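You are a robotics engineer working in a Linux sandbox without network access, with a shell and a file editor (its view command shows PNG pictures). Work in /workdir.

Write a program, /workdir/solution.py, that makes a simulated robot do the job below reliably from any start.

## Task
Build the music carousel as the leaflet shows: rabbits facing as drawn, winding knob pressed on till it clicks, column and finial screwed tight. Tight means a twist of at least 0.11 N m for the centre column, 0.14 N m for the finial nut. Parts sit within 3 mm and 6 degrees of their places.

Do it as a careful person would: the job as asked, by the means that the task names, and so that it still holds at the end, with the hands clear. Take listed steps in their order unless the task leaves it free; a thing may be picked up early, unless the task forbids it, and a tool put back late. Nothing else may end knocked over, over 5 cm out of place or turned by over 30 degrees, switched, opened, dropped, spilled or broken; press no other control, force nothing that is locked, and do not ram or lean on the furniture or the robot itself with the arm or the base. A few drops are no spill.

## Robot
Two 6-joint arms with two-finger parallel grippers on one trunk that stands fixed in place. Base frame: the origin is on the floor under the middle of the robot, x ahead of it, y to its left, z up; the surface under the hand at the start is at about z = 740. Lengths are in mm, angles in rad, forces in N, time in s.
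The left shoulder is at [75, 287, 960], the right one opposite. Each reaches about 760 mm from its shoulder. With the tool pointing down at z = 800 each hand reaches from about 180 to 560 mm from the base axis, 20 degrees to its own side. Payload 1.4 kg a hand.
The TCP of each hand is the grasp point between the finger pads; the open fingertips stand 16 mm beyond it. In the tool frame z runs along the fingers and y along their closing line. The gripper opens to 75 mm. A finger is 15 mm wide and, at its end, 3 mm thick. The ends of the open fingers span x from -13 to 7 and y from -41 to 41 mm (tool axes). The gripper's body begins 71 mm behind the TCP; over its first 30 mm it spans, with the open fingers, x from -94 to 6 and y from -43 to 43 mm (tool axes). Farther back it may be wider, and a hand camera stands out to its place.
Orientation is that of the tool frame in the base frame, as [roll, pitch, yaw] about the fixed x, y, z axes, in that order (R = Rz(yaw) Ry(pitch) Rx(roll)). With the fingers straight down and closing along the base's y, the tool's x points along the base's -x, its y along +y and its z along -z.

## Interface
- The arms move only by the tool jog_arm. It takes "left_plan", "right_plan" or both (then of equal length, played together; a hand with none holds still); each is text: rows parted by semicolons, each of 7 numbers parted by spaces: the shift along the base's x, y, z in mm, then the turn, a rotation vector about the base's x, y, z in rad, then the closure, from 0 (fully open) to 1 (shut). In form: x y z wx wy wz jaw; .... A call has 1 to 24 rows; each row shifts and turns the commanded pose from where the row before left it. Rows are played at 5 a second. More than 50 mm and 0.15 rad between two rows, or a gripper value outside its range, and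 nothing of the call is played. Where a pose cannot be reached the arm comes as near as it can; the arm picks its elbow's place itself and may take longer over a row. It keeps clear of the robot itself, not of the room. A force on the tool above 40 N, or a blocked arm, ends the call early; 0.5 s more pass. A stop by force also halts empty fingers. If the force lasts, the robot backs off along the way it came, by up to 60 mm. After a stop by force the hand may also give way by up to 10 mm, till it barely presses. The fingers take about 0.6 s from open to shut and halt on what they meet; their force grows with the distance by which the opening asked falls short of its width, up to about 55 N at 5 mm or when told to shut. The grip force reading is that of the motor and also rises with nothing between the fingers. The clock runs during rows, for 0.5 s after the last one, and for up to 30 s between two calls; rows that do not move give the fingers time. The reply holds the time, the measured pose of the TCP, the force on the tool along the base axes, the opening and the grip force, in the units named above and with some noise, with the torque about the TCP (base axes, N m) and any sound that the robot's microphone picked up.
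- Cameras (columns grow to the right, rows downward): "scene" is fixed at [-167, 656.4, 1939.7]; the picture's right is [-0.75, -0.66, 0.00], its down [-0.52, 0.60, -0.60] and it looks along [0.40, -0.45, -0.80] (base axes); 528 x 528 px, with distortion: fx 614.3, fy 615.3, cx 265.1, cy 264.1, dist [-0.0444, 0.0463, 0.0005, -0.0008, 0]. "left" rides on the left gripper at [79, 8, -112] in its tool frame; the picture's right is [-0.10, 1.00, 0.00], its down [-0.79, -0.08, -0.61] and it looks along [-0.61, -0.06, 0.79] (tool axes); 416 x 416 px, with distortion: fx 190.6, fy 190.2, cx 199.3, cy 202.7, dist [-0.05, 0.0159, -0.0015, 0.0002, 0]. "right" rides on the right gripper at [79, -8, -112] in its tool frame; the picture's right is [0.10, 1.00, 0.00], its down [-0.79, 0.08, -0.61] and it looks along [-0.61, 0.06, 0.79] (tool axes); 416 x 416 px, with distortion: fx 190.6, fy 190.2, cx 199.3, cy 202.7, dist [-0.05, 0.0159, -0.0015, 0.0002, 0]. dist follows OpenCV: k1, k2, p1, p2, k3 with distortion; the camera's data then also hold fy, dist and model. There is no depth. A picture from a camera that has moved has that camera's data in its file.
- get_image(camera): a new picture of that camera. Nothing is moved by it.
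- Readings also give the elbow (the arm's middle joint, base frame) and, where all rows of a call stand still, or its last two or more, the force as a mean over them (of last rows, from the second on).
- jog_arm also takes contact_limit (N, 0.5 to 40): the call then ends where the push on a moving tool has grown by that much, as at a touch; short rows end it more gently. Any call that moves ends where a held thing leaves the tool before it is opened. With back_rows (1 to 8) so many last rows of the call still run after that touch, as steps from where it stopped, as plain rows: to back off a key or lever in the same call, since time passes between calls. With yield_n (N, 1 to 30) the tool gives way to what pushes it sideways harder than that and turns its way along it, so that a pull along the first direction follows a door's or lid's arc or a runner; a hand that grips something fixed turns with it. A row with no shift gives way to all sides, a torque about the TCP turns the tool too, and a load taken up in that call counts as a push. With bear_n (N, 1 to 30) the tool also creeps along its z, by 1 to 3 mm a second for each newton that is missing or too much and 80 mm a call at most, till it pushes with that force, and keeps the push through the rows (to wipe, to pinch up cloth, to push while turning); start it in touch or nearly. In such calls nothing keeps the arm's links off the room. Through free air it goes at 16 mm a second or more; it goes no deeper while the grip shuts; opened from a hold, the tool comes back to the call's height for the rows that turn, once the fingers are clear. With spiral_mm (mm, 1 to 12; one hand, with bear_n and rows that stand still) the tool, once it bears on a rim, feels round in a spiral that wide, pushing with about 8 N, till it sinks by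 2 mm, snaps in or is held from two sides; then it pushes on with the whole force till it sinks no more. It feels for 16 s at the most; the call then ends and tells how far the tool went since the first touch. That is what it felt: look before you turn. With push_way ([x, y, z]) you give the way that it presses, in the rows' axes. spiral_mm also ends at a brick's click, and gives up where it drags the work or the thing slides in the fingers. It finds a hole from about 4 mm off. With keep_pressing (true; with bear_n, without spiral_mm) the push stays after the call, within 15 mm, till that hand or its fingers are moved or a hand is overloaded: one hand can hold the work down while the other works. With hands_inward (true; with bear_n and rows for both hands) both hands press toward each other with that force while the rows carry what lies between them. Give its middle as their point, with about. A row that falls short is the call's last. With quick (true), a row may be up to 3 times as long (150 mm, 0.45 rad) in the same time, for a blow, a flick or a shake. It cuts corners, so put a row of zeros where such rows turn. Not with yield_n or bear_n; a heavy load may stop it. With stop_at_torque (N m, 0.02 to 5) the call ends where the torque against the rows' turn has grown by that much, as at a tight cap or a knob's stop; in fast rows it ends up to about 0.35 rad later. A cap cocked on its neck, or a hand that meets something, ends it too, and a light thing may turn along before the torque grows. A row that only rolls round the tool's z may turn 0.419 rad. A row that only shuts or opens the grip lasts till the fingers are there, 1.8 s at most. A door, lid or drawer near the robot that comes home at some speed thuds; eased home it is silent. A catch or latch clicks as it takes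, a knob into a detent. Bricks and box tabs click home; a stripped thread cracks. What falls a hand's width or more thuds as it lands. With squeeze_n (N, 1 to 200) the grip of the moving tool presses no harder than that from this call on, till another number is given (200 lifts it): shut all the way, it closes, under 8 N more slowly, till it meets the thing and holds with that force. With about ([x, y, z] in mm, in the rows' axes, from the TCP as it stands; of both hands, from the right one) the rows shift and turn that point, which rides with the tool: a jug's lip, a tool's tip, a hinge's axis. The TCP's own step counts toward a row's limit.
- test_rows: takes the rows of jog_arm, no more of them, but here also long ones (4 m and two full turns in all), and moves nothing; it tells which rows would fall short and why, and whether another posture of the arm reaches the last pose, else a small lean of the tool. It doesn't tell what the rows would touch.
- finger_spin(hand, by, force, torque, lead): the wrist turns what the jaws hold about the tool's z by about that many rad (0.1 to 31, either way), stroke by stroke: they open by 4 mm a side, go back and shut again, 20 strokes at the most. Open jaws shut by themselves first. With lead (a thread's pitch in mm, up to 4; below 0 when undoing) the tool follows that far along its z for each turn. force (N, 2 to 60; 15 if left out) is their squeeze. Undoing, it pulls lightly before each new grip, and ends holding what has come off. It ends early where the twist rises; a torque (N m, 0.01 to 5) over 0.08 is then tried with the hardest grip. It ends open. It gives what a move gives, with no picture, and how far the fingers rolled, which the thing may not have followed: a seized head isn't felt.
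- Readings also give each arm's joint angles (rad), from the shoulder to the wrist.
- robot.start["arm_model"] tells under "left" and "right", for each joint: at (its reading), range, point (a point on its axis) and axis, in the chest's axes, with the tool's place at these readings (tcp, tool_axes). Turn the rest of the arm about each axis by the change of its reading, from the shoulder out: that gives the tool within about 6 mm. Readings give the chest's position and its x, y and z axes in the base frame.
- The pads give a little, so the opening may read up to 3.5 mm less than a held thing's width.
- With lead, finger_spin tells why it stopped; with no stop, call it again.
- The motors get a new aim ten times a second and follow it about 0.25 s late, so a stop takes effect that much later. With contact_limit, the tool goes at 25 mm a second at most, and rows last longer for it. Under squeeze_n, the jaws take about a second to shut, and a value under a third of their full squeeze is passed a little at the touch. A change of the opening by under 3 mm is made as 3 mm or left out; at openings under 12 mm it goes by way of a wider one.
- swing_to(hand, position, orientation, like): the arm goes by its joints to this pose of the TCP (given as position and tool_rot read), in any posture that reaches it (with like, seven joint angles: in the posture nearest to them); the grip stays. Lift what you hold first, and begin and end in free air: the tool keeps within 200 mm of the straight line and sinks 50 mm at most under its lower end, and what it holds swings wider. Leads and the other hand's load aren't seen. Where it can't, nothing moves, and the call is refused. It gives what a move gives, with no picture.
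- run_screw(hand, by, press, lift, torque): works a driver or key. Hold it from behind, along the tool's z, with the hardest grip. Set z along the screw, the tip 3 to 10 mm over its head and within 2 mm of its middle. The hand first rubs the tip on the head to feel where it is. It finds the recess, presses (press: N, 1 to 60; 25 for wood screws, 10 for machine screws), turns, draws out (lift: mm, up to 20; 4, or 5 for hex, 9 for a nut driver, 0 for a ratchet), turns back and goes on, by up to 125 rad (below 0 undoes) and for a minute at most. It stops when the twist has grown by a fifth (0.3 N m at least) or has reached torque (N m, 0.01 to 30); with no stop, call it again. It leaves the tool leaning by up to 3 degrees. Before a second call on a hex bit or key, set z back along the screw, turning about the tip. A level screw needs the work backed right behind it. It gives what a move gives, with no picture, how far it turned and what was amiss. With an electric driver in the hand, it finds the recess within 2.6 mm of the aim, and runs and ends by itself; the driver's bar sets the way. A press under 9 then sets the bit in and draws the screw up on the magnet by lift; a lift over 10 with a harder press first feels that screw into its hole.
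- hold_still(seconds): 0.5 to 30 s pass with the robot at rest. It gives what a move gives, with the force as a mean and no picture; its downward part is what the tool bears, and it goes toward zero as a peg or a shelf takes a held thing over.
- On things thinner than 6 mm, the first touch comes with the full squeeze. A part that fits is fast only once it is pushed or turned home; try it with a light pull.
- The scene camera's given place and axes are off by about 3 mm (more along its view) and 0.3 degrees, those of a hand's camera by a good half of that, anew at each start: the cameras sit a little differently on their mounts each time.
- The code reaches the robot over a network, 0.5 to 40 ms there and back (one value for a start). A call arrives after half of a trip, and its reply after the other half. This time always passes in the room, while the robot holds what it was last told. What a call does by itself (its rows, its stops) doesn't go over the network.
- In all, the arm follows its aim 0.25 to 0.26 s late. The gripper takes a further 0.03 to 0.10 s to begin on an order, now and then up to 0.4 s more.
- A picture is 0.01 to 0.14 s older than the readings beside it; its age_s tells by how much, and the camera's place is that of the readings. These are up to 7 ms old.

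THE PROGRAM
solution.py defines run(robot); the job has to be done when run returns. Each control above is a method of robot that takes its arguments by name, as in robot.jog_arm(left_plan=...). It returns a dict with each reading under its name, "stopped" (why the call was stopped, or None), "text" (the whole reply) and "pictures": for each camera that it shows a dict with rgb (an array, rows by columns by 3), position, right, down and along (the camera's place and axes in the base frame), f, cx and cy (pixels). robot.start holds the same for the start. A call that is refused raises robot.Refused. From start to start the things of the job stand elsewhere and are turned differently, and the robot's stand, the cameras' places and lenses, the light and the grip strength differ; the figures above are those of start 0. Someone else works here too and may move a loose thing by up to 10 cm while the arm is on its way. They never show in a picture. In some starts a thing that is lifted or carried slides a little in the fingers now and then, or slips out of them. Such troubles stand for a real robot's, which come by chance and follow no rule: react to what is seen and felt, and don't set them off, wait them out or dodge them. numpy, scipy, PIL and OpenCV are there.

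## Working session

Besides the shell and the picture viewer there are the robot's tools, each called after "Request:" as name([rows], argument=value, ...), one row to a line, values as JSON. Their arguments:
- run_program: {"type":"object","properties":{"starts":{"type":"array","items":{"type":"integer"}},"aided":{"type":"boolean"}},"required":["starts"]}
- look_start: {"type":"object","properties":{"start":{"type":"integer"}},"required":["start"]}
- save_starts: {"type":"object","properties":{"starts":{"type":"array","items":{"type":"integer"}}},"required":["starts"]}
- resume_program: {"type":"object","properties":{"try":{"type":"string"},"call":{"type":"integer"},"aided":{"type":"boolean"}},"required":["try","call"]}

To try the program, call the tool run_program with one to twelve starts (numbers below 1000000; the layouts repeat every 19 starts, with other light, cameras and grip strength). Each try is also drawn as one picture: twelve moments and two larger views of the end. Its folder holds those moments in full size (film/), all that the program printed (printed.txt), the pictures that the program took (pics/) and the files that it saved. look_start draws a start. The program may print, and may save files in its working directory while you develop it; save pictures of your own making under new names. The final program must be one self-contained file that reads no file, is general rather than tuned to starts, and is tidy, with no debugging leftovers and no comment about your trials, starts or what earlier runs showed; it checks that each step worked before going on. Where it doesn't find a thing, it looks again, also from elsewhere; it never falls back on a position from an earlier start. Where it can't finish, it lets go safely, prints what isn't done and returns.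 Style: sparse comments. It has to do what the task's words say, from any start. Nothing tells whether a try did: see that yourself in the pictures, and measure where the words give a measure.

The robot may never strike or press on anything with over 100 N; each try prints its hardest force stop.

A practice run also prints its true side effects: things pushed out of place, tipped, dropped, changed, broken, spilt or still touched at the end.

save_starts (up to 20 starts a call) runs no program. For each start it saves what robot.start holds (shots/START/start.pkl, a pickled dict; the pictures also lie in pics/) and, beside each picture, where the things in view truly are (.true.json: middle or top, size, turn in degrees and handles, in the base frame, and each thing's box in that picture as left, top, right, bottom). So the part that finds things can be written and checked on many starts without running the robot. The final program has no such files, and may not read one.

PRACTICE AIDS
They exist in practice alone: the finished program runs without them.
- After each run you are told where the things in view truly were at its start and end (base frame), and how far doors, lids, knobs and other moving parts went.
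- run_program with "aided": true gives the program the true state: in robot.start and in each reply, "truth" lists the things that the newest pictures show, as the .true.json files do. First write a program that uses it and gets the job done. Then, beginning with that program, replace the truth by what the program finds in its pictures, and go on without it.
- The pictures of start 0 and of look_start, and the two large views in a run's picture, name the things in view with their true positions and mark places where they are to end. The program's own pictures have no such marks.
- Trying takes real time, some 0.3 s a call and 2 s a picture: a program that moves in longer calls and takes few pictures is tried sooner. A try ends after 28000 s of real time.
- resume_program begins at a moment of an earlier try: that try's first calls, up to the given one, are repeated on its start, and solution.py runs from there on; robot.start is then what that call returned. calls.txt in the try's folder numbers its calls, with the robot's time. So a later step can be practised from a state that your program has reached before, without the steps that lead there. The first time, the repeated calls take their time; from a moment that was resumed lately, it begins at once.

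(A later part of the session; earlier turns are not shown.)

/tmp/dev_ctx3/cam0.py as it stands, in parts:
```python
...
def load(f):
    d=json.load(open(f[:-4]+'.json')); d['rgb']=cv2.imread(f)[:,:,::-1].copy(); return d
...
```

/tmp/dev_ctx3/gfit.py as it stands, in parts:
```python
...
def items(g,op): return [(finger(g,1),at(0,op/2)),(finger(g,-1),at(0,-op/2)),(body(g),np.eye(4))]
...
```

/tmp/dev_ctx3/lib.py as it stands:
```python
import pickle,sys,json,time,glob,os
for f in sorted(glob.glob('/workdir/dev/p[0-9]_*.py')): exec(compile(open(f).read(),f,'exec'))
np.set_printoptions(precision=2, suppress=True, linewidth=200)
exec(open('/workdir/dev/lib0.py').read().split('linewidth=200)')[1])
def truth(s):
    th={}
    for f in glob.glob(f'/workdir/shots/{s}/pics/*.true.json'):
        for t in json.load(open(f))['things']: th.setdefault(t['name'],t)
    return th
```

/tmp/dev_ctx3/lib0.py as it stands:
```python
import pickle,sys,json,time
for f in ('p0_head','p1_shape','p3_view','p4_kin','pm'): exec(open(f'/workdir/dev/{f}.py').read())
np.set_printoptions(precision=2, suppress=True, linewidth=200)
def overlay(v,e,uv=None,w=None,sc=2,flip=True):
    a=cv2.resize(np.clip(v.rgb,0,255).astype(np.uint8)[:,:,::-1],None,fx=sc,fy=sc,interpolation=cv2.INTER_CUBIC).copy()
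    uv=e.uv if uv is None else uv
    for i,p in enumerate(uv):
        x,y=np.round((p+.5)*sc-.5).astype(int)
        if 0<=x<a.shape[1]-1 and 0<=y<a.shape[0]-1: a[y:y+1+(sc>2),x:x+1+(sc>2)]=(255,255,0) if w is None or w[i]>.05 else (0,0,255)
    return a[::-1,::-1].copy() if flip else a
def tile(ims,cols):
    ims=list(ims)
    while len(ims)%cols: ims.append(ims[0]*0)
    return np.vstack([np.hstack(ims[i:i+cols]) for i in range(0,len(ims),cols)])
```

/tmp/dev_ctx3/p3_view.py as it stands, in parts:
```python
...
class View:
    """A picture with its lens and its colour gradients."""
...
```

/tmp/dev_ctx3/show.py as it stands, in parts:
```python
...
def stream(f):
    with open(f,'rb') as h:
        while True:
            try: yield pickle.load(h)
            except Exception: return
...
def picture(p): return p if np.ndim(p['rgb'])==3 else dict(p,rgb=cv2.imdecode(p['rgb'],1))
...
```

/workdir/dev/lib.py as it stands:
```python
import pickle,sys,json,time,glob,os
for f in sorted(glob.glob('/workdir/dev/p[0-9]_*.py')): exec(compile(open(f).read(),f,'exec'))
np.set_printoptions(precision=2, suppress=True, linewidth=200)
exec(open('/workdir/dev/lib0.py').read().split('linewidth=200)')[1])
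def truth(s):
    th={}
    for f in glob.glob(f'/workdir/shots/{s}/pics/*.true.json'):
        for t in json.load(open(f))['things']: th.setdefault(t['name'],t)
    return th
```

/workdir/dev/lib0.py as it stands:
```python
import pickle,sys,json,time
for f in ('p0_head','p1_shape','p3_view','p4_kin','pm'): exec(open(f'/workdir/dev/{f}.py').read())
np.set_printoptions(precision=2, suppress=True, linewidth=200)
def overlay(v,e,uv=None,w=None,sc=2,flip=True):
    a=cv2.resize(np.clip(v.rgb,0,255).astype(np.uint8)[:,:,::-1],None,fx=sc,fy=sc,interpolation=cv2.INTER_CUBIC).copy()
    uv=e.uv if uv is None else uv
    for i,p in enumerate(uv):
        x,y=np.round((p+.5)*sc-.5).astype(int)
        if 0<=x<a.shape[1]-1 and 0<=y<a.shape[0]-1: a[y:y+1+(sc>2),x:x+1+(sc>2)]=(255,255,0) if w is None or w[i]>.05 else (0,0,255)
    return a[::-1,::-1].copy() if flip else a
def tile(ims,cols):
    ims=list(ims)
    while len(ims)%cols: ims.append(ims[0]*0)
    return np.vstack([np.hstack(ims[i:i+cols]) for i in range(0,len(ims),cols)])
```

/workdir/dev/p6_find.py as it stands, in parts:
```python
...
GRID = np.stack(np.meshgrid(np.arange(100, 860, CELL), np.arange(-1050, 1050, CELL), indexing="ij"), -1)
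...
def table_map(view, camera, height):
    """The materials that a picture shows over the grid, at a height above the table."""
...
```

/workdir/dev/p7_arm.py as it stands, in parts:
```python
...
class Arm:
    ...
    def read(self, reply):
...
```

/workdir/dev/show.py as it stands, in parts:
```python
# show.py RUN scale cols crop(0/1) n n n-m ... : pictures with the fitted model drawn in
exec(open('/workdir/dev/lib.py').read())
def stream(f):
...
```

Request:
run_program(starts=[1,8,5,3], aided=true)

```text
start 1: the program ran to its end; ended at 123 s after 73 calls; force stops 0; side effects: none; picture: runs/021_start1/film.png
truly, at the start (base frame, mm): music box case middle [525.0, 95.0, 785.0], turned -83.0 degrees; clockwork movement middle [399.0, 280.0, 773.0], turned -89.0 degrees; small gear middle [402.0, 355.0, 752.0], turned -89.0 degrees; large gear middle [405.0, 440.0, 752.0], turned -89.0 degrees; carousel deck middle [560.0, 449.0, 756.0], turned -89.0 degrees; carousel turntable middle [590.0, -180.0, 754.0], turned -90.0 degrees; little tree middle [524.0, 288.0, 769.0], turned -89.0 degrees; little tree middle [594.0, 289.0, 769.0], turned -89.0 degrees; wooden rabbit middle [470.0, -150.0, 768.0], turned -90.0 degrees; brass pole middle [405.0, -150.0, 779.0], turned -90.0 degrees; wooden rabbit middle [470.0, -215.0, 768.0], turned -90.0 degrees; brass pole middle [405.0, -205.0, 779.0], turned -90.0 degrees; wooden rabbit middle [470.0, -280.0, 768.0], turned -90.0 degrees; brass pole middle [405.0, -260.0, 779.0], turned -90.0 degrees; wooden rabbit middle [470.0, -345.0, 768.0], turned -90.0 degrees; brass pole middle [405.0, -315.0, 779.0], turned -90.0 degrees
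truly, at the end (base frame, mm): music box case middle [353.0, -1.0, 785.0], turned -79.0 degrees; clockwork movement middle [315.0, 50.0, 781.0], turned -80.0 degrees; large gear middle [357.0, -21.0, 773.0], turned -75.0 degrees; carousel deck middle [560.0, 449.0, 756.0], turned -89.0 degrees; carousel turntable middle [590.0, -180.0, 754.0], turned -90.0 degrees; little tree middle [524.0, 288.0, 769.0], turned -89.0 degrees; little tree middle [594.0, 289.0, 769.0], turned -89.0 degrees; wooden rabbit middle [470.0, -150.0, 768.0], turned -90.0 degrees; brass pole middle [405.0, -150.0, 779.0], turned -90.0 degrees; wooden rabbit middle [470.0, -215.0, 768.0], turned -90.0 degrees; brass pole middle [405.0, -205.0, 779.0], turned -90.0 degrees; wooden rabbit middle [470.0, -280.0, 768.0], turned -90.0 degrees; brass pole middle [405.0, -260.0, 779.0], turned -90.0 degrees; wooden rabbit middle [470.0, -345.0, 768.0], turned -90.0 degrees; brass pole middle [405.0, -315.0, 779.0], turned -90.0 degrees; striped canopy middle [590.0, -325.0, 762.0], turned -90.0 degrees

start 8: the program ran to its end; ended at 4 s after 4 calls; force stops 0; side effects: none; picture: runs/021_start8/film.png
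truly, at the start (base frame, mm): music box case middle [448.0, -321.0, 785.0], turned -74.0 degrees; clockwork movement middle [343.0, -99.0, 773.0], turned -89.0 degrees; small gear middle [346.0, -24.0, 752.0], turned -89.0 degrees; large gear middle [349.0, 62.0, 752.0], turned -89.0 degrees; carousel deck middle [504.0, 70.0, 756.0], turned -89.0 degrees; carousel turntable middle [533.0, -554.0, 754.0], turned -88.0 degrees; little tree middle [467.0, -91.0, 769.0], turned -89.0 degrees; little tree middle [537.0, -89.0, 769.0], turned -89.0 degrees; wooden rabbit middle [412.0, -528.0, 768.0], turned -88.0 degrees; brass pole middle [347.0, -530.0, 779.0], turned -88.0 degrees; wooden rabbit middle [414.0, -593.0, 768.0], turned -88.0 degrees; brass pole middle [349.0, -585.0, 779.0], turned -88.0 degrees; wooden rabbit middle [416.0, -658.0, 768.0], turned -88.0 degrees; brass pole middle [350.0, -640.0, 779.0], turned -88.0 degrees; wooden rabbit middle [418.0, -722.0, 768.0], turned -88.0 degrees; brass pole middle [352.0, -695.0, 779.0], turned -88.0 degrees
truly, at the end (base frame, mm): music box case middle [448.0, -321.0, 785.0], turned -74.0 degrees; clockwork movement middle [343.0, -99.0, 773.0], turned -89.0 degrees; small gear middle [346.0, -24.0, 752.0], turned -89.0 degrees; large gear middle [349.0, 62.0, 752.0], turned -89.0 degrees; carousel deck middle [504.0, 70.0, 756.0], turned -89.0 degrees; carousel turntable middle [533.0, -554.0, 754.0], turned -88.0 degrees; little tree middle [467.0, -91.0, 769.0], turned -89.0 degrees; little tree middle [537.0, -89.0, 769.0], turned -89.0 degrees; wooden rabbit middle [412.0, -528.0, 768.0], turned -88.0 degrees; brass pole middle [347.0, -530.0, 779.0], turned -88.0 degrees; wooden rabbit middle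 [414.0, -593.0, 768.0], turned -88.0 degrees; brass pole middle [349.0, -585.0, 779.0], turned -88.0 degrees; wooden rabbit middle [416.0, -658.0, 768.0], turned -88.0 degrees; brass pole middle [350.0, -640.0, 779.0], turned -88.0 degrees; wooden rabbit middle [418.0, -722.0, 768.0], turned -88.0 degrees; brass pole middle [352.0, -695.0, 779.0], turned -88.0 degrees
Traceback (most recent call last):
  File "solution.py", line 1475, in run
    job = Job(REC[0]); JOB.append(job); job.survey()
                                        ~~~~~~~~~~^^
  File "solution.py", line 1100, in survey
    view = self.overview()
  File "solution.py", line 1096, in overview
    self.park(arm)
    ~~~~~~~~~^^^^^
  File "solution.py", line 1057, in park
    self.travel(arm, T)
    ~~~~~~~~~~~^^^^^^^^
  File "solution.py", line 1052, in travel
    arm.follow(up + arm.arc(a, b) + down)
    ~~~~~~~~~~^^^^^^^^^^^^^^^^^^^^^^^^^^^
  File "solution.py", line 909, in follow
    return self.play_rows(rows + [np.zeros(6)] * rest, **options)
           ~~~~~~~~~~~~~~^^^^^^^^^^^^^^^^^^^^^^^^^^^^^^^^^^^^^^^^
  File "solution.py", line 919, in play_rows
    raise Trouble(f"the {self.hand} arm was stopped: {self.reply['stopped']}")
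<run_path>.Trouble: the left arm was stopped: stopped in row 19 (left hand): the arm was blocked (forearm on something outside); the commanded pose is now the measured one

start 5: the program ran to its end; ended at 120 s after 74 calls; force stops 0; side effects: none; picture: runs/021_start5/film.png
truly, at the start (base frame, mm): music box case middle [560.0, 14.0, 785.0], turned -103.0 degrees; clockwork movement middle [387.0, 236.0, 773.0], turned -93.0 degrees; small gear middle [397.0, 311.0, 752.0], turned -93.0 degrees; large gear middle [407.0, 395.0, 752.0], turned -93.0 degrees; carousel deck middle [562.0, 391.0, 756.0], turned -93.0 degrees; carousel turntable middle [582.0, -225.0, 754.0], turned -89.0 degrees; little tree middle [512.0, 233.0, 769.0], turned -93.0 degrees; little tree middle [582.0, 229.0, 769.0], turned -93.0 degrees; wooden rabbit middle [462.0, -196.0, 768.0], turned -89.0 degrees; brass pole middle [397.0, -197.0, 779.0], turned -89.0 degrees; wooden rabbit middle [463.0, -261.0, 768.0], turned -89.0 degrees; brass pole middle [397.0, -252.0, 779.0], turned -89.0 degrees; wooden rabbit middle [463.0, -326.0, 768.0], turned -89.0 degrees; brass pole middle [398.0, -307.0, 779.0], turned -89.0 degrees; wooden rabbit middle [464.0, -391.0, 768.0], turned -89.0 degrees; brass pole middle [399.0, -362.0, 779.0], turned -89.0 degrees
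truly, at the end (base frame, mm): music box case middle [373.0, -5.0, 785.0], turned -87.0 degrees; clockwork movement middle [343.0, 51.0, 781.0], turned -89.0 degrees; large gear middle [374.0, -25.0, 773.0], turned -87.0 degrees; carousel deck middle [562.0, 391.0, 756.0], turned -93.0 degrees; carousel turntable middle [582.0, -225.0, 754.0], turned -89.0 degrees; little tree middle [512.0, 233.0, 769.0], turned -93.0 degrees; little tree middle [582.0, 229.0, 769.0], turned -93.0 degrees; wooden rabbit middle [462.0, -196.0, 768.0], turned -89.0 degrees; brass pole middle [397.0, -197.0, 779.0], turned -89.0 degrees; wooden rabbit middle [463.0, -261.0, 768.0], turned -89.0 degrees; brass pole middle [397.0, -252.0, 779.0], turned -89.0 degrees; wooden rabbit middle [463.0, -326.0, 768.0], turned -89.0 degrees; brass pole middle [398.0, -307.0, 779.0], turned -89.0 degrees; wooden rabbit middle [464.0, -391.0, 768.0], turned -89.0 degrees; brass pole middle [399.0, -362.0, 779.0], turned -89.0 degrees; striped canopy middle [584.0, -370.0, 762.0], turned -89.0 degrees

start 3: the program ran to its end; ended at 122 s after 74 calls; force stops 0; side effects: none; picture: runs/021_start3/film.png
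truly, at the start (base frame, mm): music box case middle [525.0, 40.0, 785.0], turned -94.0 degrees; clockwork movement middle [381.0, 210.0, 773.0], turned -83.0 degrees; small gear middle [377.0, 285.0, 752.0], turned -83.0 degrees; large gear middle [372.0, 370.0, 752.0], turned -83.0 degrees; carousel deck middle [525.0, 394.0, 756.0], turned -83.0 degrees; carousel turntable middle [590.0, -230.0, 754.0], turned -90.0 degrees; little tree middle [505.0, 230.0, 769.0], turned -83.0 degrees; little tree middle [574.0, 238.0, 769.0], turned -83.0 degrees; wooden rabbit middle [470.0, -200.0, 768.0], turned -90.0 degrees; brass pole middle [405.0, -200.0, 779.0], turned -90.0 degrees; brass pole middle [405.0, -255.0, 779.0], turned -90.0 degrees; wooden rabbit middle [470.0, -330.0, 768.0], turned -90.0 degrees; brass pole middle [405.0, -310.0, 779.0], turned -90.0 degrees; wooden rabbit middle [470.0, -395.0, 768.0], turned -90.0 degrees; brass pole middle [405.0, -365.0, 779.0], turned -90.0 degrees; striped canopy middle [590.0, -375.0, 762.0], turned -90.0 degrees
truly, at the end (base frame, mm): music box case middle [345.0, -14.0, 785.0], turned -86.0 degrees; clockwork movement middle [313.0, 43.0, 781.0], turned -87.0 degrees; small gear middle [377.0, 285.0, 752.0], turned -83.0 degrees; large gear middle [347.0, -35.0, 773.0], turned -86.0 degrees; carousel deck middle [525.0, 394.0, 756.0], turned -83.0 degrees; carousel turntable middle [590.0, -230.0, 754.0], turned -90.0 degrees; little tree middle [505.0, 230.0, 769.0], turned -83.0 degrees; little tree middle [574.0, 238.0, 769.0], turned -83.0 degrees; wooden rabbit middle [470.0, -200.0, 768.0], turned -90.0 degrees; brass pole middle [405.0, -200.0, 779.0], turned -90.0 degrees; wooden rabbit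 middle [470.0, -265.0, 768.0], turned -90.0 degrees; brass pole middle [405.0, -255.0, 779.0], turned -90.0 degrees; wooden rabbit middle [470.0, -330.0, 768.0], turned -90.0 degrees; brass pole middle [405.0, -310.0, 779.0], turned -90.0 degrees; wooden rabbit middle [470.0, -395.0, 768.0], turned -90.0 degrees; brass pole middle [405.0, -365.0, 779.0], turned -90.0 degrees
```

```bash
cd /workdir; ls -la --time-style=full-iso runs/021*/log.txt runs/021*/solution.py; for s in 1 5 3; do dev/L 021_start$s; done
```

```text
-rw-r--r-- 1 agent agent  3278 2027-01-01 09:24:36.154579664 +0000 runs/021_start1/log.txt
-rw-r--r-- 1 agent agent 72798 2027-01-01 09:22:17.088871940 +0000 runs/021_start1/solution.py
-rw-r--r-- 1 agent agent  3222 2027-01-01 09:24:33.962579584 +0000 runs/021_start3/log.txt
-rw-r--r-- 1 agent agent 72798 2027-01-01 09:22:17.174682954 +0000 runs/021_start3/solution.py
-rw-r--r-- 1 agent agent  3206 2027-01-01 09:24:34.402579600 +0000 runs/021_start5/log.txt
-rw-r--r-- 1 agent agent 72798 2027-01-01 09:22:16.867846093 +0000 runs/021_start5/solution.py
-rw-r--r-- 1 agent agent  1390 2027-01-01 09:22:22.634574784 +0000 runs/021_start8/log.txt
-rw-r--r-- 1 agent agent 72798 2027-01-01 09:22:17.374316693 +0000 runs/021_start8/solution.py
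[5 13s] located case [520.  86.] -83.0 0.59
[5 13s] located base tray [504. 402.] -89.0 0.59
[5 13s] located top tray [ 520. -262.] -89.0 0.46
[5 13s] fitted case (np.float64(281.0787854899841), np.float64(0.9157604388460704))
[5 13s] fitted base tray (np.float64(594.6135752678786), np.float64(0.9245554474970753))
[5 13s] fitted top tray (np.float64(1145.5493105613157), np.float64(0.8592361665201725))
[5 13s] ==== step 0 draw_case  real 12
[5 13s] spot [335.    -4.12]
[5 13s] choose case 0.72 ('left', 'tilt', np.float64(7.016709298534876e-15), [array([-0.23,  1.04,  1.07,  1.03,  0.  , -0.35]), array([-0.64,  0.57,  1.94,  0.63, -0.  , -0.76])])
[13 33s] seen case 0.77 636.66 0.59
[18 38s] align [ 0.48 -0.66  1.75]
[19 40s] grip 7.9 8 [-0.67 -0.74 -1.54  0.   -0.   -0.  ]
[25 51s] case [352.48  -1.65 740.  ] -78.9 0.84
[25 51s] ==== step 1 mount movement real 47
[25 51s] choose movement 0.14 ('left', 'tilt', np.float64(7.016709298534876e-15), [array([-0.11,  0.6 ,  1.8 ,  0.73, -0.  ,  0.39]), array([-0.73,  0.65,  1.71,  0.78,  0.  , -0.4 ])])
[27 56s] seen movement 0.71 123.97 0.94
[30 59s] align [-0.79 -0.35  1.35]
[31 62s] grip 4.9 6 [ 0.53 -0.76 -0.86  0.    0.   -0.  ]
[33 64s]   moved movement 0.64 0.75 [-2.2  -0.45  1.54  0.53 -4.31  0.94]
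[33 64s] held 0.77 111.13 [-2.93 -0.89  0.56  0.91 -5.76  0.85] 4.9
[35 69s] held 0.69 114.57 [-2.5  -0.85  0.52  1.03 -5.13  0.46] 4.9
[39 73s] align [-0.47  0.72  1.48]
[43 77s]   moved movement 0.65 0.76 [-3.06  0.28  1.02  0.06 -7.95 -1.46]
[43 77s] align [-3.07  1.45  1.32]
[47 82s] align [-0.63 -0.56  0.06]
[48 84s] entered [-0.97  0.79  0.87] level 4.6
[49 84s] down [-0.6   0.5   0.81] 0.59
[53 89s] placed movement [-0.13 -0.36 -0.21  0.43 -0.04 -1.22] 0.76 62.73 0.53
[53 89s] ==== step 2 mount large gear real 94
[53 89s] choose large gear 0.62 ('left', 'tilt', np.float64(7.000000000000004), [array([0.34, 0.66, 1.82, 0.58, 0.09, 0.84]), array([-0.8 ,  0.85,  1.39,  0.8 , -0.06, -0.47])])
[55 94s] seen large gear 0.78 132.36 0.91
[58 98s] align [ 0.42 -0.49  0.16]
[59 100s] grip 17.8 18.4 [-0.56 -0.25  0.41  0.   -0.    0.  ]
[61 102s]   moved large gear 0.64 0.77 [ 0.23  0.01 -1.32 -0.12  2.01  0.1 ]
[61 102s] held 0.79 123.14 [-1.62 -0.21 -1.78  0.1   1.15  0.15] 17.8
[63 107s] held 0.59 118.06 [-1.83 -0.28 -1.5   0.18  0.98  0.22] 17.6
[66 111s] align [ 0.09 -0.21  1.15]
[67 114s] entered [-0.37  0.14 55.12] level 64
[69 118s] down [-0.56  0.16  0.79] 0.6
[73 123s] placed large gear [-0.23 -0.17 -1.39 -1.27  1.77  0.03] 0.62 107.81 0.86
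[73 123s] end real 138
[4 12s] located case [552.   2.] -104.0 0.64
[4 12s] located base tray [492. 350.] -92.0 0.6
[4 12s] located top tray [ 500. -310.] -89.0 0.47
[4 12s] fitted case (np.float64(258.9982142648103), np.float64(0.8990497881648383))
[4 12s] fitted base tray (np.float64(602.9091328136848), np.float64(0.927717781747358))
[4 12s] fitted top tray (np.float64(1069.6276556084126), np.float64(0.8657334139184298))
[4 12s] ==== step 0 draw_case  real 10
[4 12s] spot [335.  -13.8]
[4 12s] choose case 1.34 ('left', 'tilt', np.float64(9.999999999999995), [array([-0.37,  1.15,  0.84,  0.98, -0.03, -0.14]), array([-0.69,  0.5 ,  2.05,  0.44, -0.08, -0.45])])
[13 32s] seen case 0.77 602.21 0.84
[16 36s] align [-1.8  -0.24 -1.58]
[19 38s] align [-0.21  0.06  0.51]
[20 40s] grip 7.8 8 [ 0.25  0.01 -0.02  0.    0.   -0.  ]
[26 51s] case [361.84  -8.6  740.  ] -87.24 0.77
[26 51s] ==== step 1 mount movement real 49
[26 51s] choose movement 0.07 ('left', 'tilt', np.float64(7.016709298534876e-15), [array([-0.25,  0.55,  1.89,  0.7 , -0.  ,  0.33]), array([-0.72,  0.7 ,  1.62,  0.82, -0.  , -0.25])])
[28 54s] seen movement 0.69 124.39 0.92
[31 58s] align [ 0.36 -0.79  0.2 ]
[32 61s] grip 5.1 6 [-1.07 -0.3   0.28 -0.   -0.01 -0.  ]
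[34 63s]   moved movement 0.65 0.79 [-2.18 -0.5   1.23  0.49 -4.44  1.08]
[34 63s] held 0.81 106.54 [-5.44 -0.94  1.17  0.95 -7.32  0.96] 5.1
[36 67s] held 0.7 115.59 [-5.49 -0.98  1.43  1.07 -7.17  0.56] 5.1
[39 70s]   moved movement 0.69 0.78 [-2.67  0.22  0.96  0.22 -6.7  -1.68]
[39 70s] align [-2.44  1.29  1.97]
[42 74s] align [0.15 0.12 1.52]
[43 77s] entered [-0.46  0.93  0.38] level 4.6
[44 77s] down [-0.08  0.13  0.31] 0.81
[48 82s] placed movement [-0.1   0.05 -0.23 -0.15  1.04 -1.08] 0.75 63.01 0.51
[48 82s] ==== step 2 mount large gear real 88
[48 82s] choose large gear 0.55 ('left', 'tilt', np.float64(7.000000000000004), [array([0.23, 0.59, 1.95, 0.51, 0.09, 0.81]), array([-0.81,  0.88,  1.33,  0.82, -0.04, -0.34])])
[50 87s] seen large gear 0.78 131.13 0.93
[55 92s] align [-0.63 -1.24  0.39]
[59 96s] align [0.41 0.49 0.3 ]
[60 98s] grip 17.8 18.4 [ 0.01  0.69  0.2  -0.    0.01  0.  ]
[62 99s] held 0.77 126.95 [ 0.57 -0.18  0.28  0.14  1.11  0.04] 17.8
[64 105s] held 0.57 122.14 [ 0.59 -0.21  0.29  0.21  1.35  0.  ] 17.8
[67 108s] align [0.04 0.32 0.97]
[68 112s] entered [-0.69  0.53 50.23] level 64
[70 115s] down [-0.31  0.28  0.17] 0.6
[74 120s] placed large gear [-0.3  -0.4  -0.95 -0.21  1.07  0.01] 0.63 115.51 0.85
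[74 120s] end real 136
[4 11s] located case [532.  34.] -92.0 0.44
[4 11s] located base tray [472. 330.] -83.0 0.57
[4 11s] located top tray [ 520. -322.] -89.0 0.46
[4 11s] fitted case (np.float64(172.9850466285907), np.float64(0.7626366215987703))
[4 11s] fitted base tray (np.float64(704.9946222392044), np.float64(0.9287207901286421))
[4 11s] fitted top tray (np.float64(939.7783595337455), np.float64(0.8758140607850976))
[4 11s] ==== step 0 draw_case  real 10
[4 11s] spot [335.   -13.48]
[4 11s] choose case 0.71 ('left', 'tilt', np.float64(9.999999999999995), [array([-0.34,  1.11,  0.92,  0.94, -0.05, -0.28]), array([-0.65,  0.57,  1.93,  0.5 , -0.1 , -0.59])])
[13 32s] seen case 0.8 591.05 0.2
[18 37s] align [-0.56 -1.2   1.74]
[21 39s] align [0.1  0.43 0.21]
[22 42s] grip 7.9 8 [-0.23  0.42  0.26  0.    0.   -0.  ]
[28 52s] case [353.82 -16.47 740.  ] -86.79 0.74
[28 52s] ==== step 1 mount movement real 49
[28 52s] choose movement 0.05 ('left', 'tilt', np.float64(7.016709298534876e-15), [array([-0.31,  0.62,  1.78,  0.74, -0.  ,  0.36]), array([-0.78,  0.71,  1.61,  0.82, -0.  , -0.05])])
[30 56s] seen movement 0.59 107.31 0.9
[33 61s] align [-0.28 -0.69 -0.7 ]
[34 63s] grip 5.0 6 [-0.23 -0.51  1.2  -0.   -0.   -0.01]
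[36 65s] held 0.68 115.04 [-1.26 -0.45  0.96  0.38 -1.08  0.21] 5.0
[38 70s]   moved movement 0.58 0.77 [ -5.5   -0.29   3.3    0.19 -10.11   0.21]
[38 70s] held 0.8 96.3 [ -6.97  -0.81   4.17   0.63 -11.57   0.33] 5.0
[42 75s] align [-0.13  1.11  0.84]
[46 79s] align [ 1.09 -2.05  1.2 ]
[49 82s] align [ 0.75 -0.66  0.29]
[50 85s] entered [-0.73  0.65 -0.42] level 4.6
[51 85s] down [-1.21  1.04 -0.03] 0.68
[55 90s] placed movement [-0.77 -0.44 -1.32  0.64 -1.78  0.71] 0.6 70.08 0.49
[55 90s] ==== step 2 mount large gear real 97
[55 90s] choose large gear 0.45 ('left', 'tilt', np.float64(7.000000000000004), [array([0.17, 0.55, 2.03, 0.46, 0.07, 0.58]), array([-0.84,  0.89,  1.31,  0.83, -0.04, -0.37])])
[57 94s] seen large gear 0.77 132.1 0.91
[60 98s] align [-0.04  0.09 -0.59]
[61 100s] grip 17.8 18.4 [0.24 0.02 1.07 0.   0.   0.  ]
[63 102s]   moved large gear 0.56 0.74 [-0.52 -0.08 -0.4  -0.14  1.86  0.29]
[63 102s] held 0.75 120.4 [-1.73 -0.3  -0.04  0.11  1.04  0.27] 17.8
[65 107s] held 0.53 116.84 [-1.82 -0.39  0.04  0.42  1.32  0.17] 17.8
[67 109s] align [ 0.04 -0.56 -0.28]
[68 113s] entered [ 0.74 -0.25 54.29] level 64
[70 116s] down [-0.35 -0.03  1.05] 0.53
[74 122s] placed large gear [-0.07 -0.68  2.61  0.6  -1.34  0.01] 0.64 114.7 0.82
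[74 122s] end real 136
```

View /workdir/runs/021_start8/film.png

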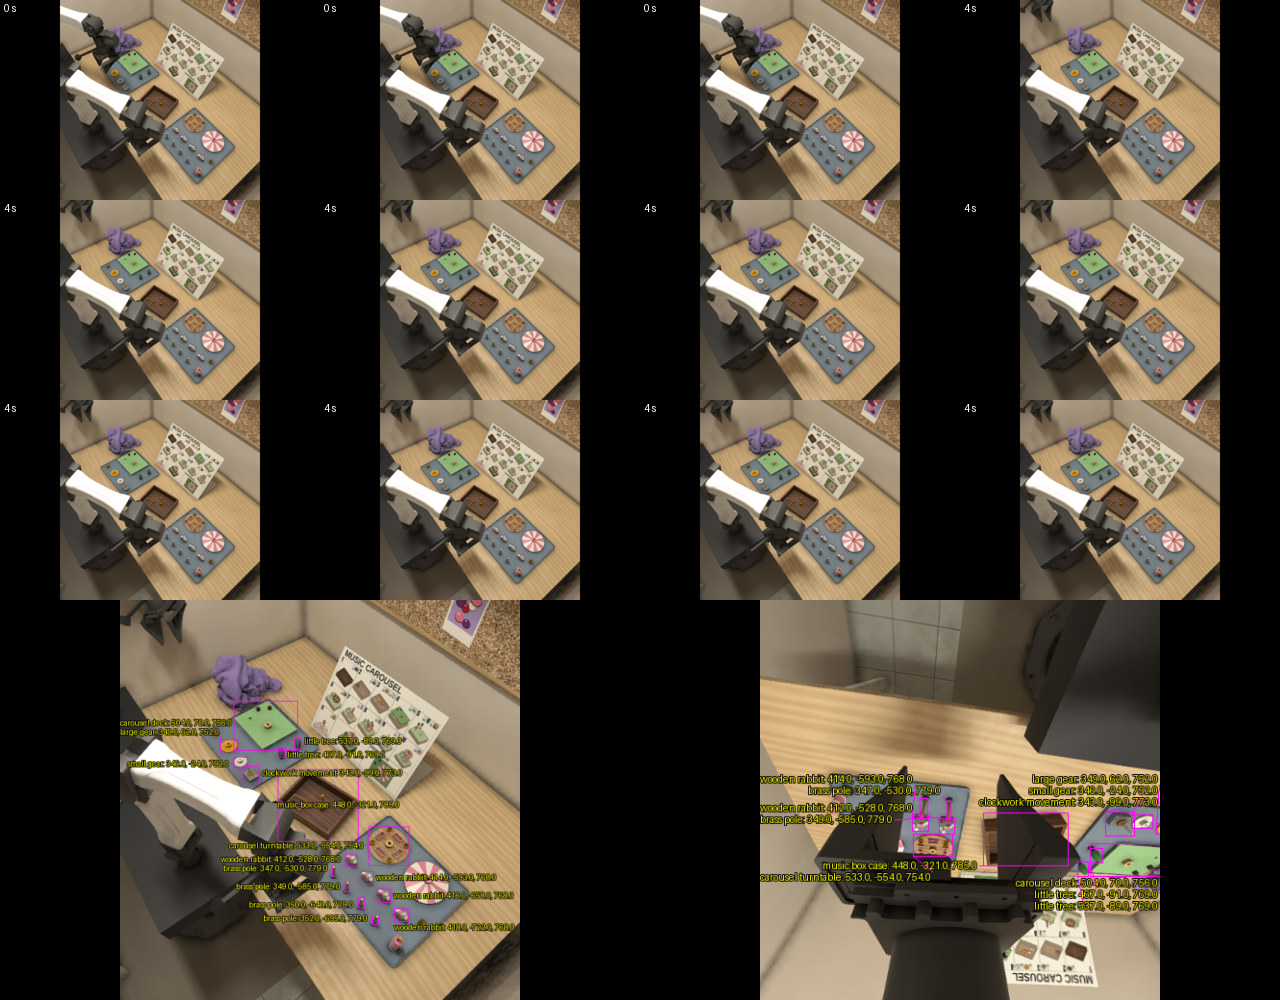

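```bash
cd /workdir && cat > /tmp/e.py <<'E'
import sys; sys.argv=['x']
exec(open('/workdir/dev/show.py').read().split("if __name__")[0])
C=list(stream('/workdir/runs/021_start8/calls.pkl'))
for c in C[:2]: print(c[1],c[2]); print(c[3]['text'][:900])
for s in range(19):
    st=pickle.load(open(f'/workdir/shots/{s}/start.pkl','rb')); print(s,[ (st[h+'_position'],np.round(st[h+'_joint angles'],2).tolist()) for h in ('left','right')])
ims=[picture(c[3]['pictures'][c[2]['camera']])['rgb'][:,:,::-1] for c in C[2:5]]
cv2.imwrite('/workdir/v/a.png',np.hstack([cv2.resize(i,(700,700)) for i in ims[:2]]))
E
python /tmp/e.py
```

```text
start {}
time_s: 0.0
left_position: [267.5, -40.6, 966.5]
left_tool_rot: [3.124, -0.005, 3.138]
left_contact_force: [0.1, 1.0, -0.3]
left_moment: [0.0, -0.02, 0.0]
left_opening: 74.9
left_grasp_force: 0.0
left_joint angles: [0.937, 0.644, 0.0, 1.026, 1.491, 1.576, 0.934]
left_elbow: [165.1, 156.1, 1171.1]
right_position: [159.1, -541.2, 966.9]
right_tool_rot: [-3.131, 0.0, 3.138]
right_contact_force: [0.7, -1.1, -0.5]
right_moment: [-0.03, 0.0, -0.03]
right_opening: 74.9
right_grasp_force: 0.0
right_joint angles: [-1.033, 0.026, 0.0, 1.85, 1.257, 1.576, -1.03]
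right_elbow: [74.1, -322.9, 1224.0]
chest position: [-0.2, -0.0, 960.2]
chest axes: [[1.0, 0.0004, 0.0], [-0.0004, 1.0, 0.0], [0.0, 0.0, 1.0]]
jog_arm {'left_plan': '2.900 3.200 1.200 -0.002 -0.001 0.006 0.000;5.900 5.400 1.000 -0.001 -0.001 0.012 0.000;9.100 9.500 1.400 -0.001 0.000 0.020 0.000;12.000 13.600 1.800 -0.000 0.001 0.027 0.000;14.000 17.800 2.300 -0.001 0.000 0.034 0.000;15.100 22.200 2.600 -0.001 0.000 0.042 0.000;15.200 26.600 2.800 -0.001 0.001 0.048 0.000;13.900 30.800 3.000 -0.001 -0.000 0.054 0.000;11.700 34.500 3.000 -0.001 -0.000 0.059 0.000;8.200 37.600 3.000 -0.001 -0.001 0.063 0.000;3.800 39.700 2.700 -0.001 -0.000 0.068 0.000;-1.300 40.700 2.500 -0.000 -0.001 0.071 0.000;-6.700 40.300 2.100 -0.001 -0.000 0.074 0.000;-11.900 38.700 1.700 -0.001 -0.001 0.075 0.000;-16.800 35.900 1.200 -0.000 -0.001 0.076 0.000;-21.000 32.100 0.800 -0.000 -0.001 0.076 0.000;-24.100 27.500 0.200 -0.000 -0.001 0.075 0.000;-26.100 22.500 -0.300 -0.000 -0.001 0.073 0.000;-26.900 17.600 -0.700 -0.000 -0.001 0.071 0.000;-26.700 12.700 -1.100 0.000 -0.001 0.068 0.000;-25.600 8.500 -1.400 0.001 -0.001 0.064 0.000;-23.600 4.900 -1.600 0.000 -0.000 0.059 0.000;-21.200 2.000 -1.700 0.001 -0.001 0.054 0.000;-18.400 -0.000 -1.800 0.000 -0.000 0.048 0.000'}
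time_s: 4.3
left_position: [347.4, 330.8, 1011.9]
left_tool_rot: [-2.888, -0.005, -2.539]
left_contact_force: [-1.4, -0.8, -0.5]
left_moment: [-0.04, -0.08, -0.03]
left_opening: 74.9
left_grasp_force: 0.0
left_joint angles: [-0.291, 0.143, 0.0, 1.567, 1.356, 1.328, 0.321]
left_elbow: [115.0, 317.0, 1221.0]
right_position: [159.7, -540.8, 967.1]
right_tool_rot: [-3.131, 0.0, -3.141]
right_contact_force: [-0.3, -0.7, -0.3]
right_moment: [-0.01, -0.01, 0.01]
right_opening: 74.9
right_grasp_force: 0.0
right_joint angles: [-1.03, 0.026, 0.0, 1.85, 1.257, 1.576, -1.03]
right_elbow: [74.1, -322.9, 1224.0]
left joints allow a turn about the tool's z of: [2.443, -1.745]
the left forearm leant on something, up to 23 N
chest position: [-0.3, 0.1, 960.2]
chest axes: [[1.0, 0.0003, 0.0], [-0.0003, 1.0, 0.0], [0.0, 0.0, 1.0]]
stops so far: 1
stopped in row 19 (left hand): the arm was blocked (forearm 
0 [([262.5, 78.6, 1010.8], [0.74, 0.23, 0.0, 1.44, 1.46, 1.58, 0.73]), ([237.0, -490.0, 999.4], [-0.7, 0.07, 0.0, 1.68, 1.39, 1.58, -0.7])]
1 [([306.1, 131.1, 967.2], [0.52, 0.24, 0.0, 1.6, 1.29, 1.57, 0.52]), ([305.5, -132.3, 988.5], [0.52, 0.24, 0.0, 1.52, 1.38, 1.57, 0.52])]
2 [([318.6, 101.9, 967.2], [0.58, 0.34, 0.0, 1.47, 1.32, 1.58, 0.58]), ([348.8, -183.4, 966.8], [0.34, 0.31, 0.0, 1.52, 1.32, 1.57, 0.34])]
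3 [([281.7, 432.4, 1003.3], [-0.46, 0.09, 0.0, 1.64, 1.4, 1.58, -0.45]), ([298.0, -149.6, 1011.7], [0.49, 0.18, 0.0, 1.5, 1.46, 1.57, 0.48])]
4 [([264.4, 66.2, 1005.9], [0.75, 0.27, 0.0, 1.42, 1.45, 1.56, 0.75]), ([320.1, -230.0, 1008.6], [0.22, 0.16, 0.0, 1.54, 1.44, 1.57, 0.22])]
5 [([320.4, 91.5, 967.8], [0.6, 0.37, 0.0, 1.43, 1.33, 1.56, 0.59]), ([360.6, -215.9, 967.0], [0.24, 0.32, 0.0, 1.51, 1.31, 1.57, 0.24])]
6 [([314.6, 110.3, 967.2], [0.56, 0.31, 0.0, 1.52, 1.31, 1.57, 0.56]), ([235.6, -489.9, 966.5], [-0.71, 0.06, 0.0, 1.81, 1.26, 1.58, -0.71])]
7 [([282.4, 430.5, 965.8], [-0.45, 0.09, 0.0, 1.79, 1.26, 1.58, -0.45]), ([236.8, -491.4, 966.3], [-0.71, 0.08, 0.0, 1.8, 1.26, 1.58, -0.7])]
8 [([267.5, -40.6, 966.5], [0.94, 0.64, 0.0, 1.03, 1.49, 1.58, 0.93]), ([159.1, -541.2, 966.9], [-1.03, 0.03, 0.0, 1.85, 1.26, 1.58, -1.03])]
9 [([262.6, 73.4, 1004.2], [0.74, 0.26, 0.0, 1.44, 1.45, 1.58, 0.74]), ([238.6, -488.7, 996.9], [-0.7, 0.07, 0.0, 1.69, 1.38, 1.57, -0.7])]
10 [([286.3, 426.6, 964.5], [-0.43, 0.1, 0.0, 1.79, 1.25, 1.58, -0.43]), ([329.6, -216.4, 967.3], [0.26, 0.2, 0.0, 1.66, 1.28, 1.57, 0.26])]
11 [([285.5, 427.6, 967.4], [-0.44, 0.09, 0.0, 1.78, 1.26, 1.58, -0.43]), ([319.9, -232.2, 1001.1], [0.22, 0.14, 0.0, 1.59, 1.4, 1.57, 0.22])]
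12 [([270.1, -48.8, 967.8], [0.94, 0.65, 0.0, 1.01, 1.47, 1.57, 0.94]), ([159.1, -546.9, 966.9], [-1.04, 0.04, 0.0, 1.83, 1.26, 1.58, -1.04])]
13 [([272.3, -2.6, 968.3], [0.87, 0.49, 0.0, 1.26, 1.39, 1.57, 0.86]), ([158.7, -546.2, 966.9], [-1.04, 0.04, 0.0, 1.84, 1.26, 1.58, -1.04])]
14 [([281.5, 433.1, 965.9], [-0.46, 0.09, 0.0, 1.79, 1.26, 1.58, -0.46]), ([298.9, -149.2, 1005.2], [0.49, 0.19, 0.0, 1.52, 1.43, 1.57, 0.48])]
15 [([258.8, 91.5, 998.1], [0.71, 0.18, 0.0, 1.55, 1.4, 1.58, 0.71]), ([339.2, -202.8, 967.2], [0.29, 0.24, 0.0, 1.6, 1.29, 1.57, 0.29])]
16 [([271.7, -31.7, 968.2], [0.92, 0.59, 0.0, 1.1, 1.44, 1.57, 0.91]), ([158.7, -538.7, 966.7], [-1.03, 0.02, 0.0, 1.86, 1.25, 1.58, -1.02])]
17 [([278.1, 436.4, 962.8], [-0.48, 0.09, 0.0, 1.8, 1.25, 1.58, -0.47]), ([366.5, -261.0, 967.1], [0.11, 0.3, 0.0, 1.52, 1.31, 1.57, 0.11])]
18 [([282.4, 432.1, 988.4], [-0.45, 0.09, 0.0, 1.7, 1.35, 1.58, -0.45]), ([340.3, -198.6, 967.1], [0.3, 0.26, 0.0, 1.58, 1.3, 1.57, 0.3])]
```

View /workdir/v/a.png

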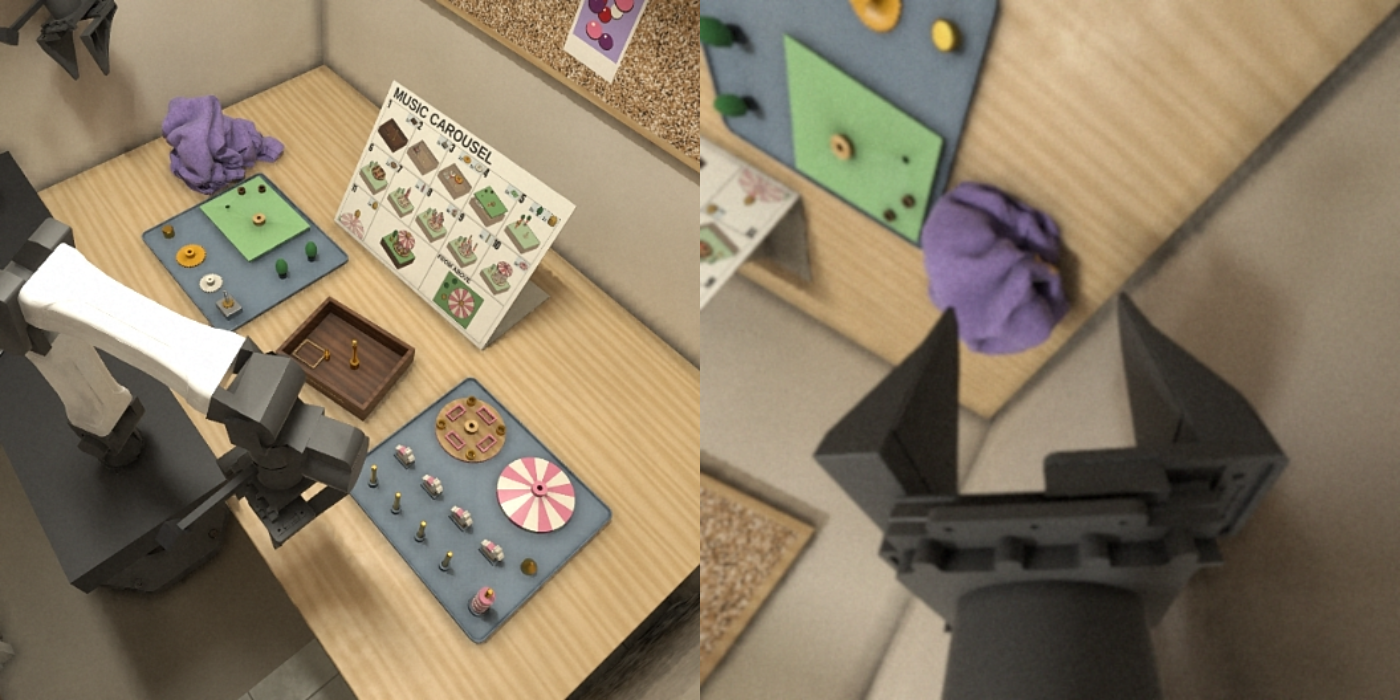

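```bash
cd /workdir && cat > /tmp/f.py <<'E'
exec(open('/workdir/dev/lib.py').read())
ims=[]
for s in list(range(19))+list(range(100,119)):
    st=pickle.load(open(f'/workdir/shots/{s}/start.pkl','rb'))
    views=[View(p) for p in st['pictures'].values()]
    M=[table_map(v,v.given,0).sum(0) for v in views]
    res=[]
    for m in (M[list(st['pictures']).index('scene')],np.max(M,0)):
        rows=(GRID[:,0,0]>220)&(GRID[:,0,0]<760)
        share=(m[rows]>0.5).mean(0); ys=GRID[0,:,1][share>0.2]
        res.append((int(ys.min()),int(ys.max())))
    th=truth(s); print(s,s%19,res,[int(t['centre'][1]) for n,t in th.items() if 'case' in n])
    if s<19 or 1: ims.append(cv2.resize((np.clip(np.dstack(M),0,1)*255).astype(np.uint8)[::-1,::-1],None,fx=0.7,fy=0.7))
ims+= [ims[0]*0]*2
cv2.imwrite('/workdir/v/a.png',np.vstack([np.hstack(ims[i:i+5]) for i in range(0,40,5)]))
E
python /tmp/f.py
```

```text
0 0 [(-574, 714), (-714, 730)] [12]
1 1 [(-522, 918), (-522, 918)] [95]
2 2 [(-566, 882), (-590, 882)] [33]
3 3 [(-590, 802), (-590, 806)] [40]
4 4 [(-566, 802), (-574, 802)] [11]
5 5 [(-570, 798), (-598, 798)] [14]
6 6 [(-570, 790), (-710, 790)] [26]
7 7 [(-578, 618), (-754, 802)] [13]
8 8 [(-926, 434), (-930, 434)] [-321]
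9 9 [(-622, 810), (-882, 810)] [32]
10 10 [(-574, 798), (-586, 798)] [5]
11 11 [(-586, 602), (-586, 754)] [20]
12 12 [(-918, 442), (-1014, 442)] [-312]
13 13 [(-922, 442), (-922, 442)] [-323]
14 14 [(-574, 794), (-610, 794)] [27]
15 15 [(-578, 570), (-582, 650)] [46]
16 16 [(-914, 466), (-914, 466)] [-311]
17 17 [(-590, 630), (-590, 846)] [37]
18 18 [(-590, 598), (-590, 782)] [14]
100 5 [(-578, 790), (-598, 790)] [14]
101 6 [(-578, 574), (-586, 814)] [25]
102 7 [(-586, 778), (-826, 778)] [13]
103 8 [(-918, 446), (-934, 450)] [-322]
104 9 [(-578, 530), (-578, 590)] [32]
105 10 [(-586, 522), (-590, 542)] [5]
106 11 [(-578, 638), (-858, 754)] [20]
107 12 [(-926, 434), (-938, 434)] [-312]
108 13 [(-922, 446), (-922, 446)] [-323]
109 14 [(-574, 774), (-606, 782)] [27]
110 15 [(-1050, 618), (-1050, 786)] [46]
111 16 [(-930, 374), (-930, 394)] [-311]
112 17 [(-586, 814), (-586, 814)] [37]
113 18 [(-762, 614), (-1042, 786)] [14]
114 0 [(-582, 718), (-710, 718)] [12]
115 1 [(-638, 778), (-814, 778)] [95]
116 2 [(-578, 510), (-650, 546)] [33]
117 3 [(-574, 570), (-586, 578)] [40]
118 4 [(-586, 822), (-818, 822)] [11]
```

View /workdir/v/a.png

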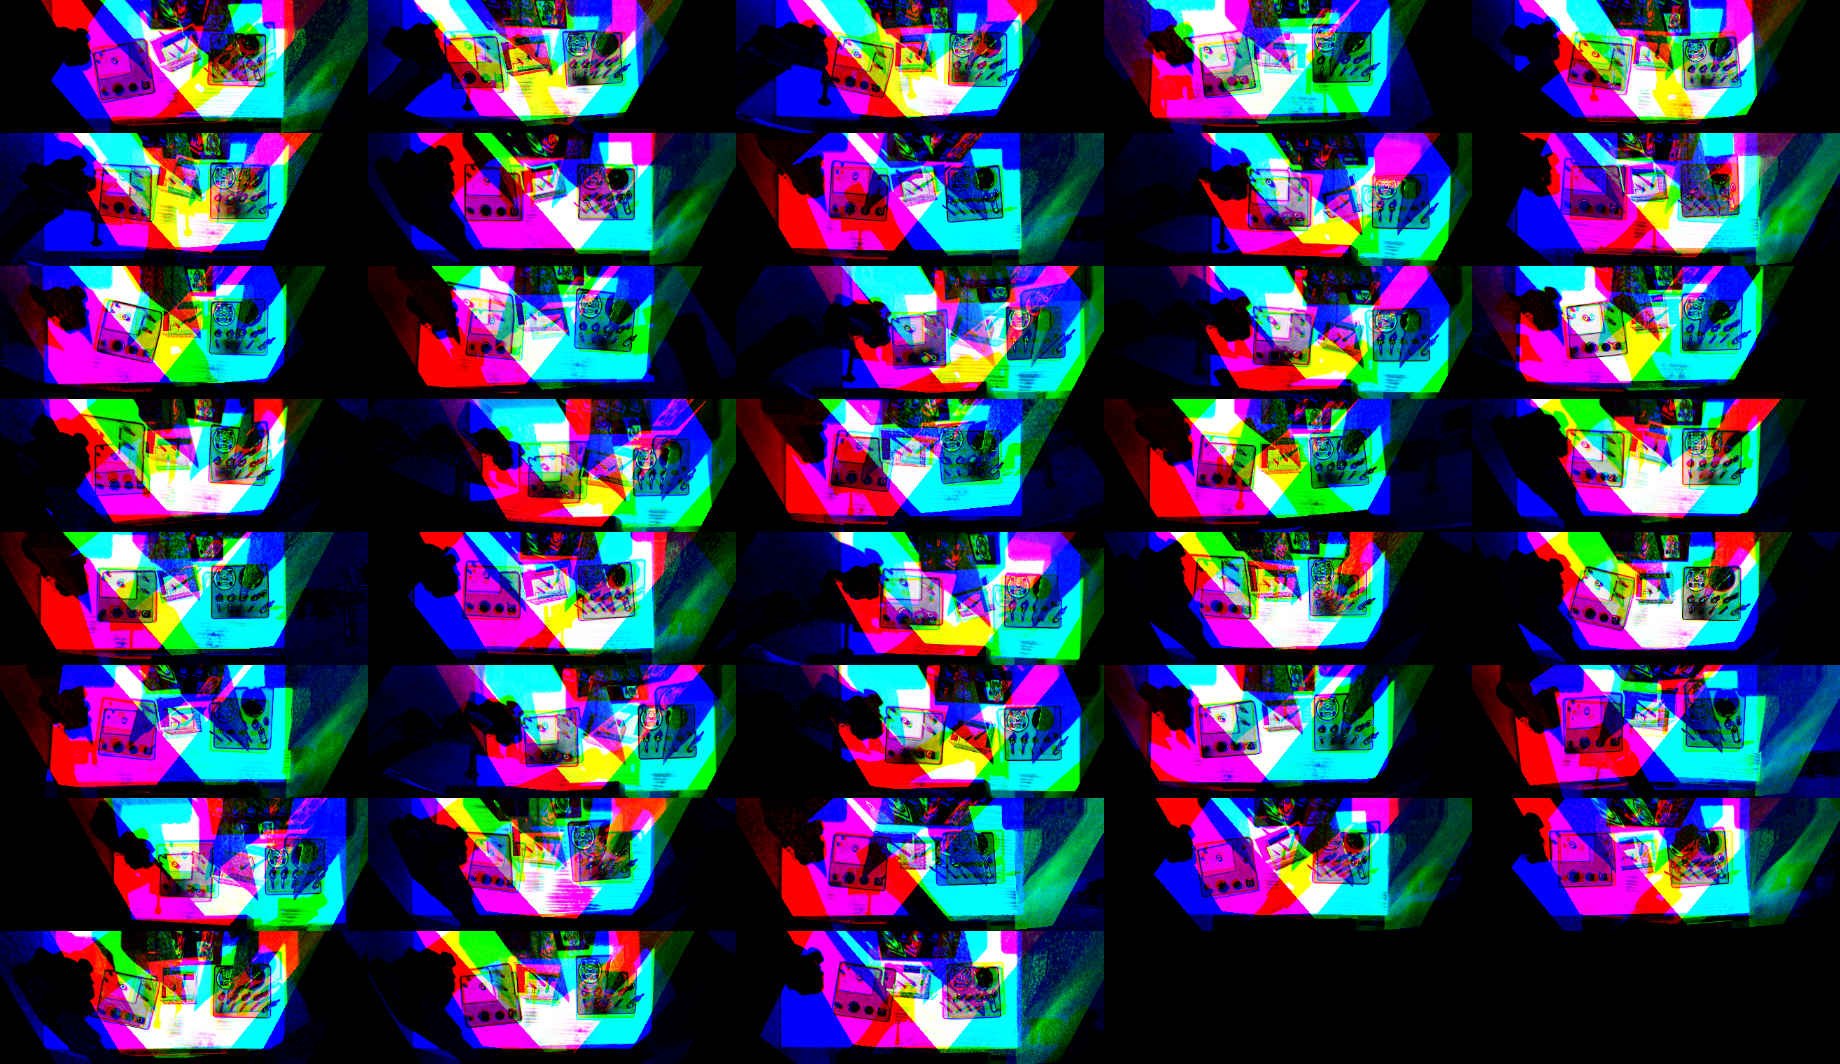

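Request:
save_starts(starts=[27,31,32,35,46,50,51,54,65,69,70,73,84,88,89,92])

```text
shots/27: start.pkl, pics/000_scene.true.json, pics/000_right.true.json, pics/000_left.true.json
shots/31: start.pkl, pics/000_scene.true.json, pics/000_right.true.json, pics/000_left.true.json
shots/32: start.pkl, pics/000_scene.true.json, pics/000_right.true.json, pics/000_left.true.json
shots/35: start.pkl, pics/000_scene.true.json, pics/000_right.true.json, pics/000_left.true.json
shots/46: start.pkl, pics/000_scene.true.json, pics/000_right.true.json, pics/000_left.true.json
shots/50: start.pkl, pics/000_scene.true.json, pics/000_right.true.json, pics/000_left.true.json
shots/51: start.pkl, pics/000_scene.true.json, pics/000_right.true.json, pics/000_left.true.json
shots/54: start.pkl, pics/000_scene.true.json, pics/000_right.true.json, pics/000_left.true.json
shots/65: start.pkl, pics/000_scene.true.json, pics/000_right.true.json, pics/000_left.true.json
shots/69: start.pkl, pics/000_scene.true.json, pics/000_right.true.json, pics/000_left.true.json
shots/70: start.pkl, pics/000_scene.true.json, pics/000_right.true.json, pics/000_left.true.json
shots/73: start.pkl, pics/000_scene.true.json, pics/000_right.true.json, pics/000_left.true.json
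shots/84: start.pkl, pics/000_scene.true.json, pics/000_right.true.json, pics/000_left.true.json
shots/88: start.pkl, pics/000_scene.true.json, pics/000_right.true.json, pics/000_left.true.json
shots/89: start.pkl, pics/000_scene.true.json, pics/000_right.true.json, pics/000_left.true.json
shots/92: start.pkl, pics/000_scene.true.json, pics/000_right.true.json, pics/000_left.true.json
```

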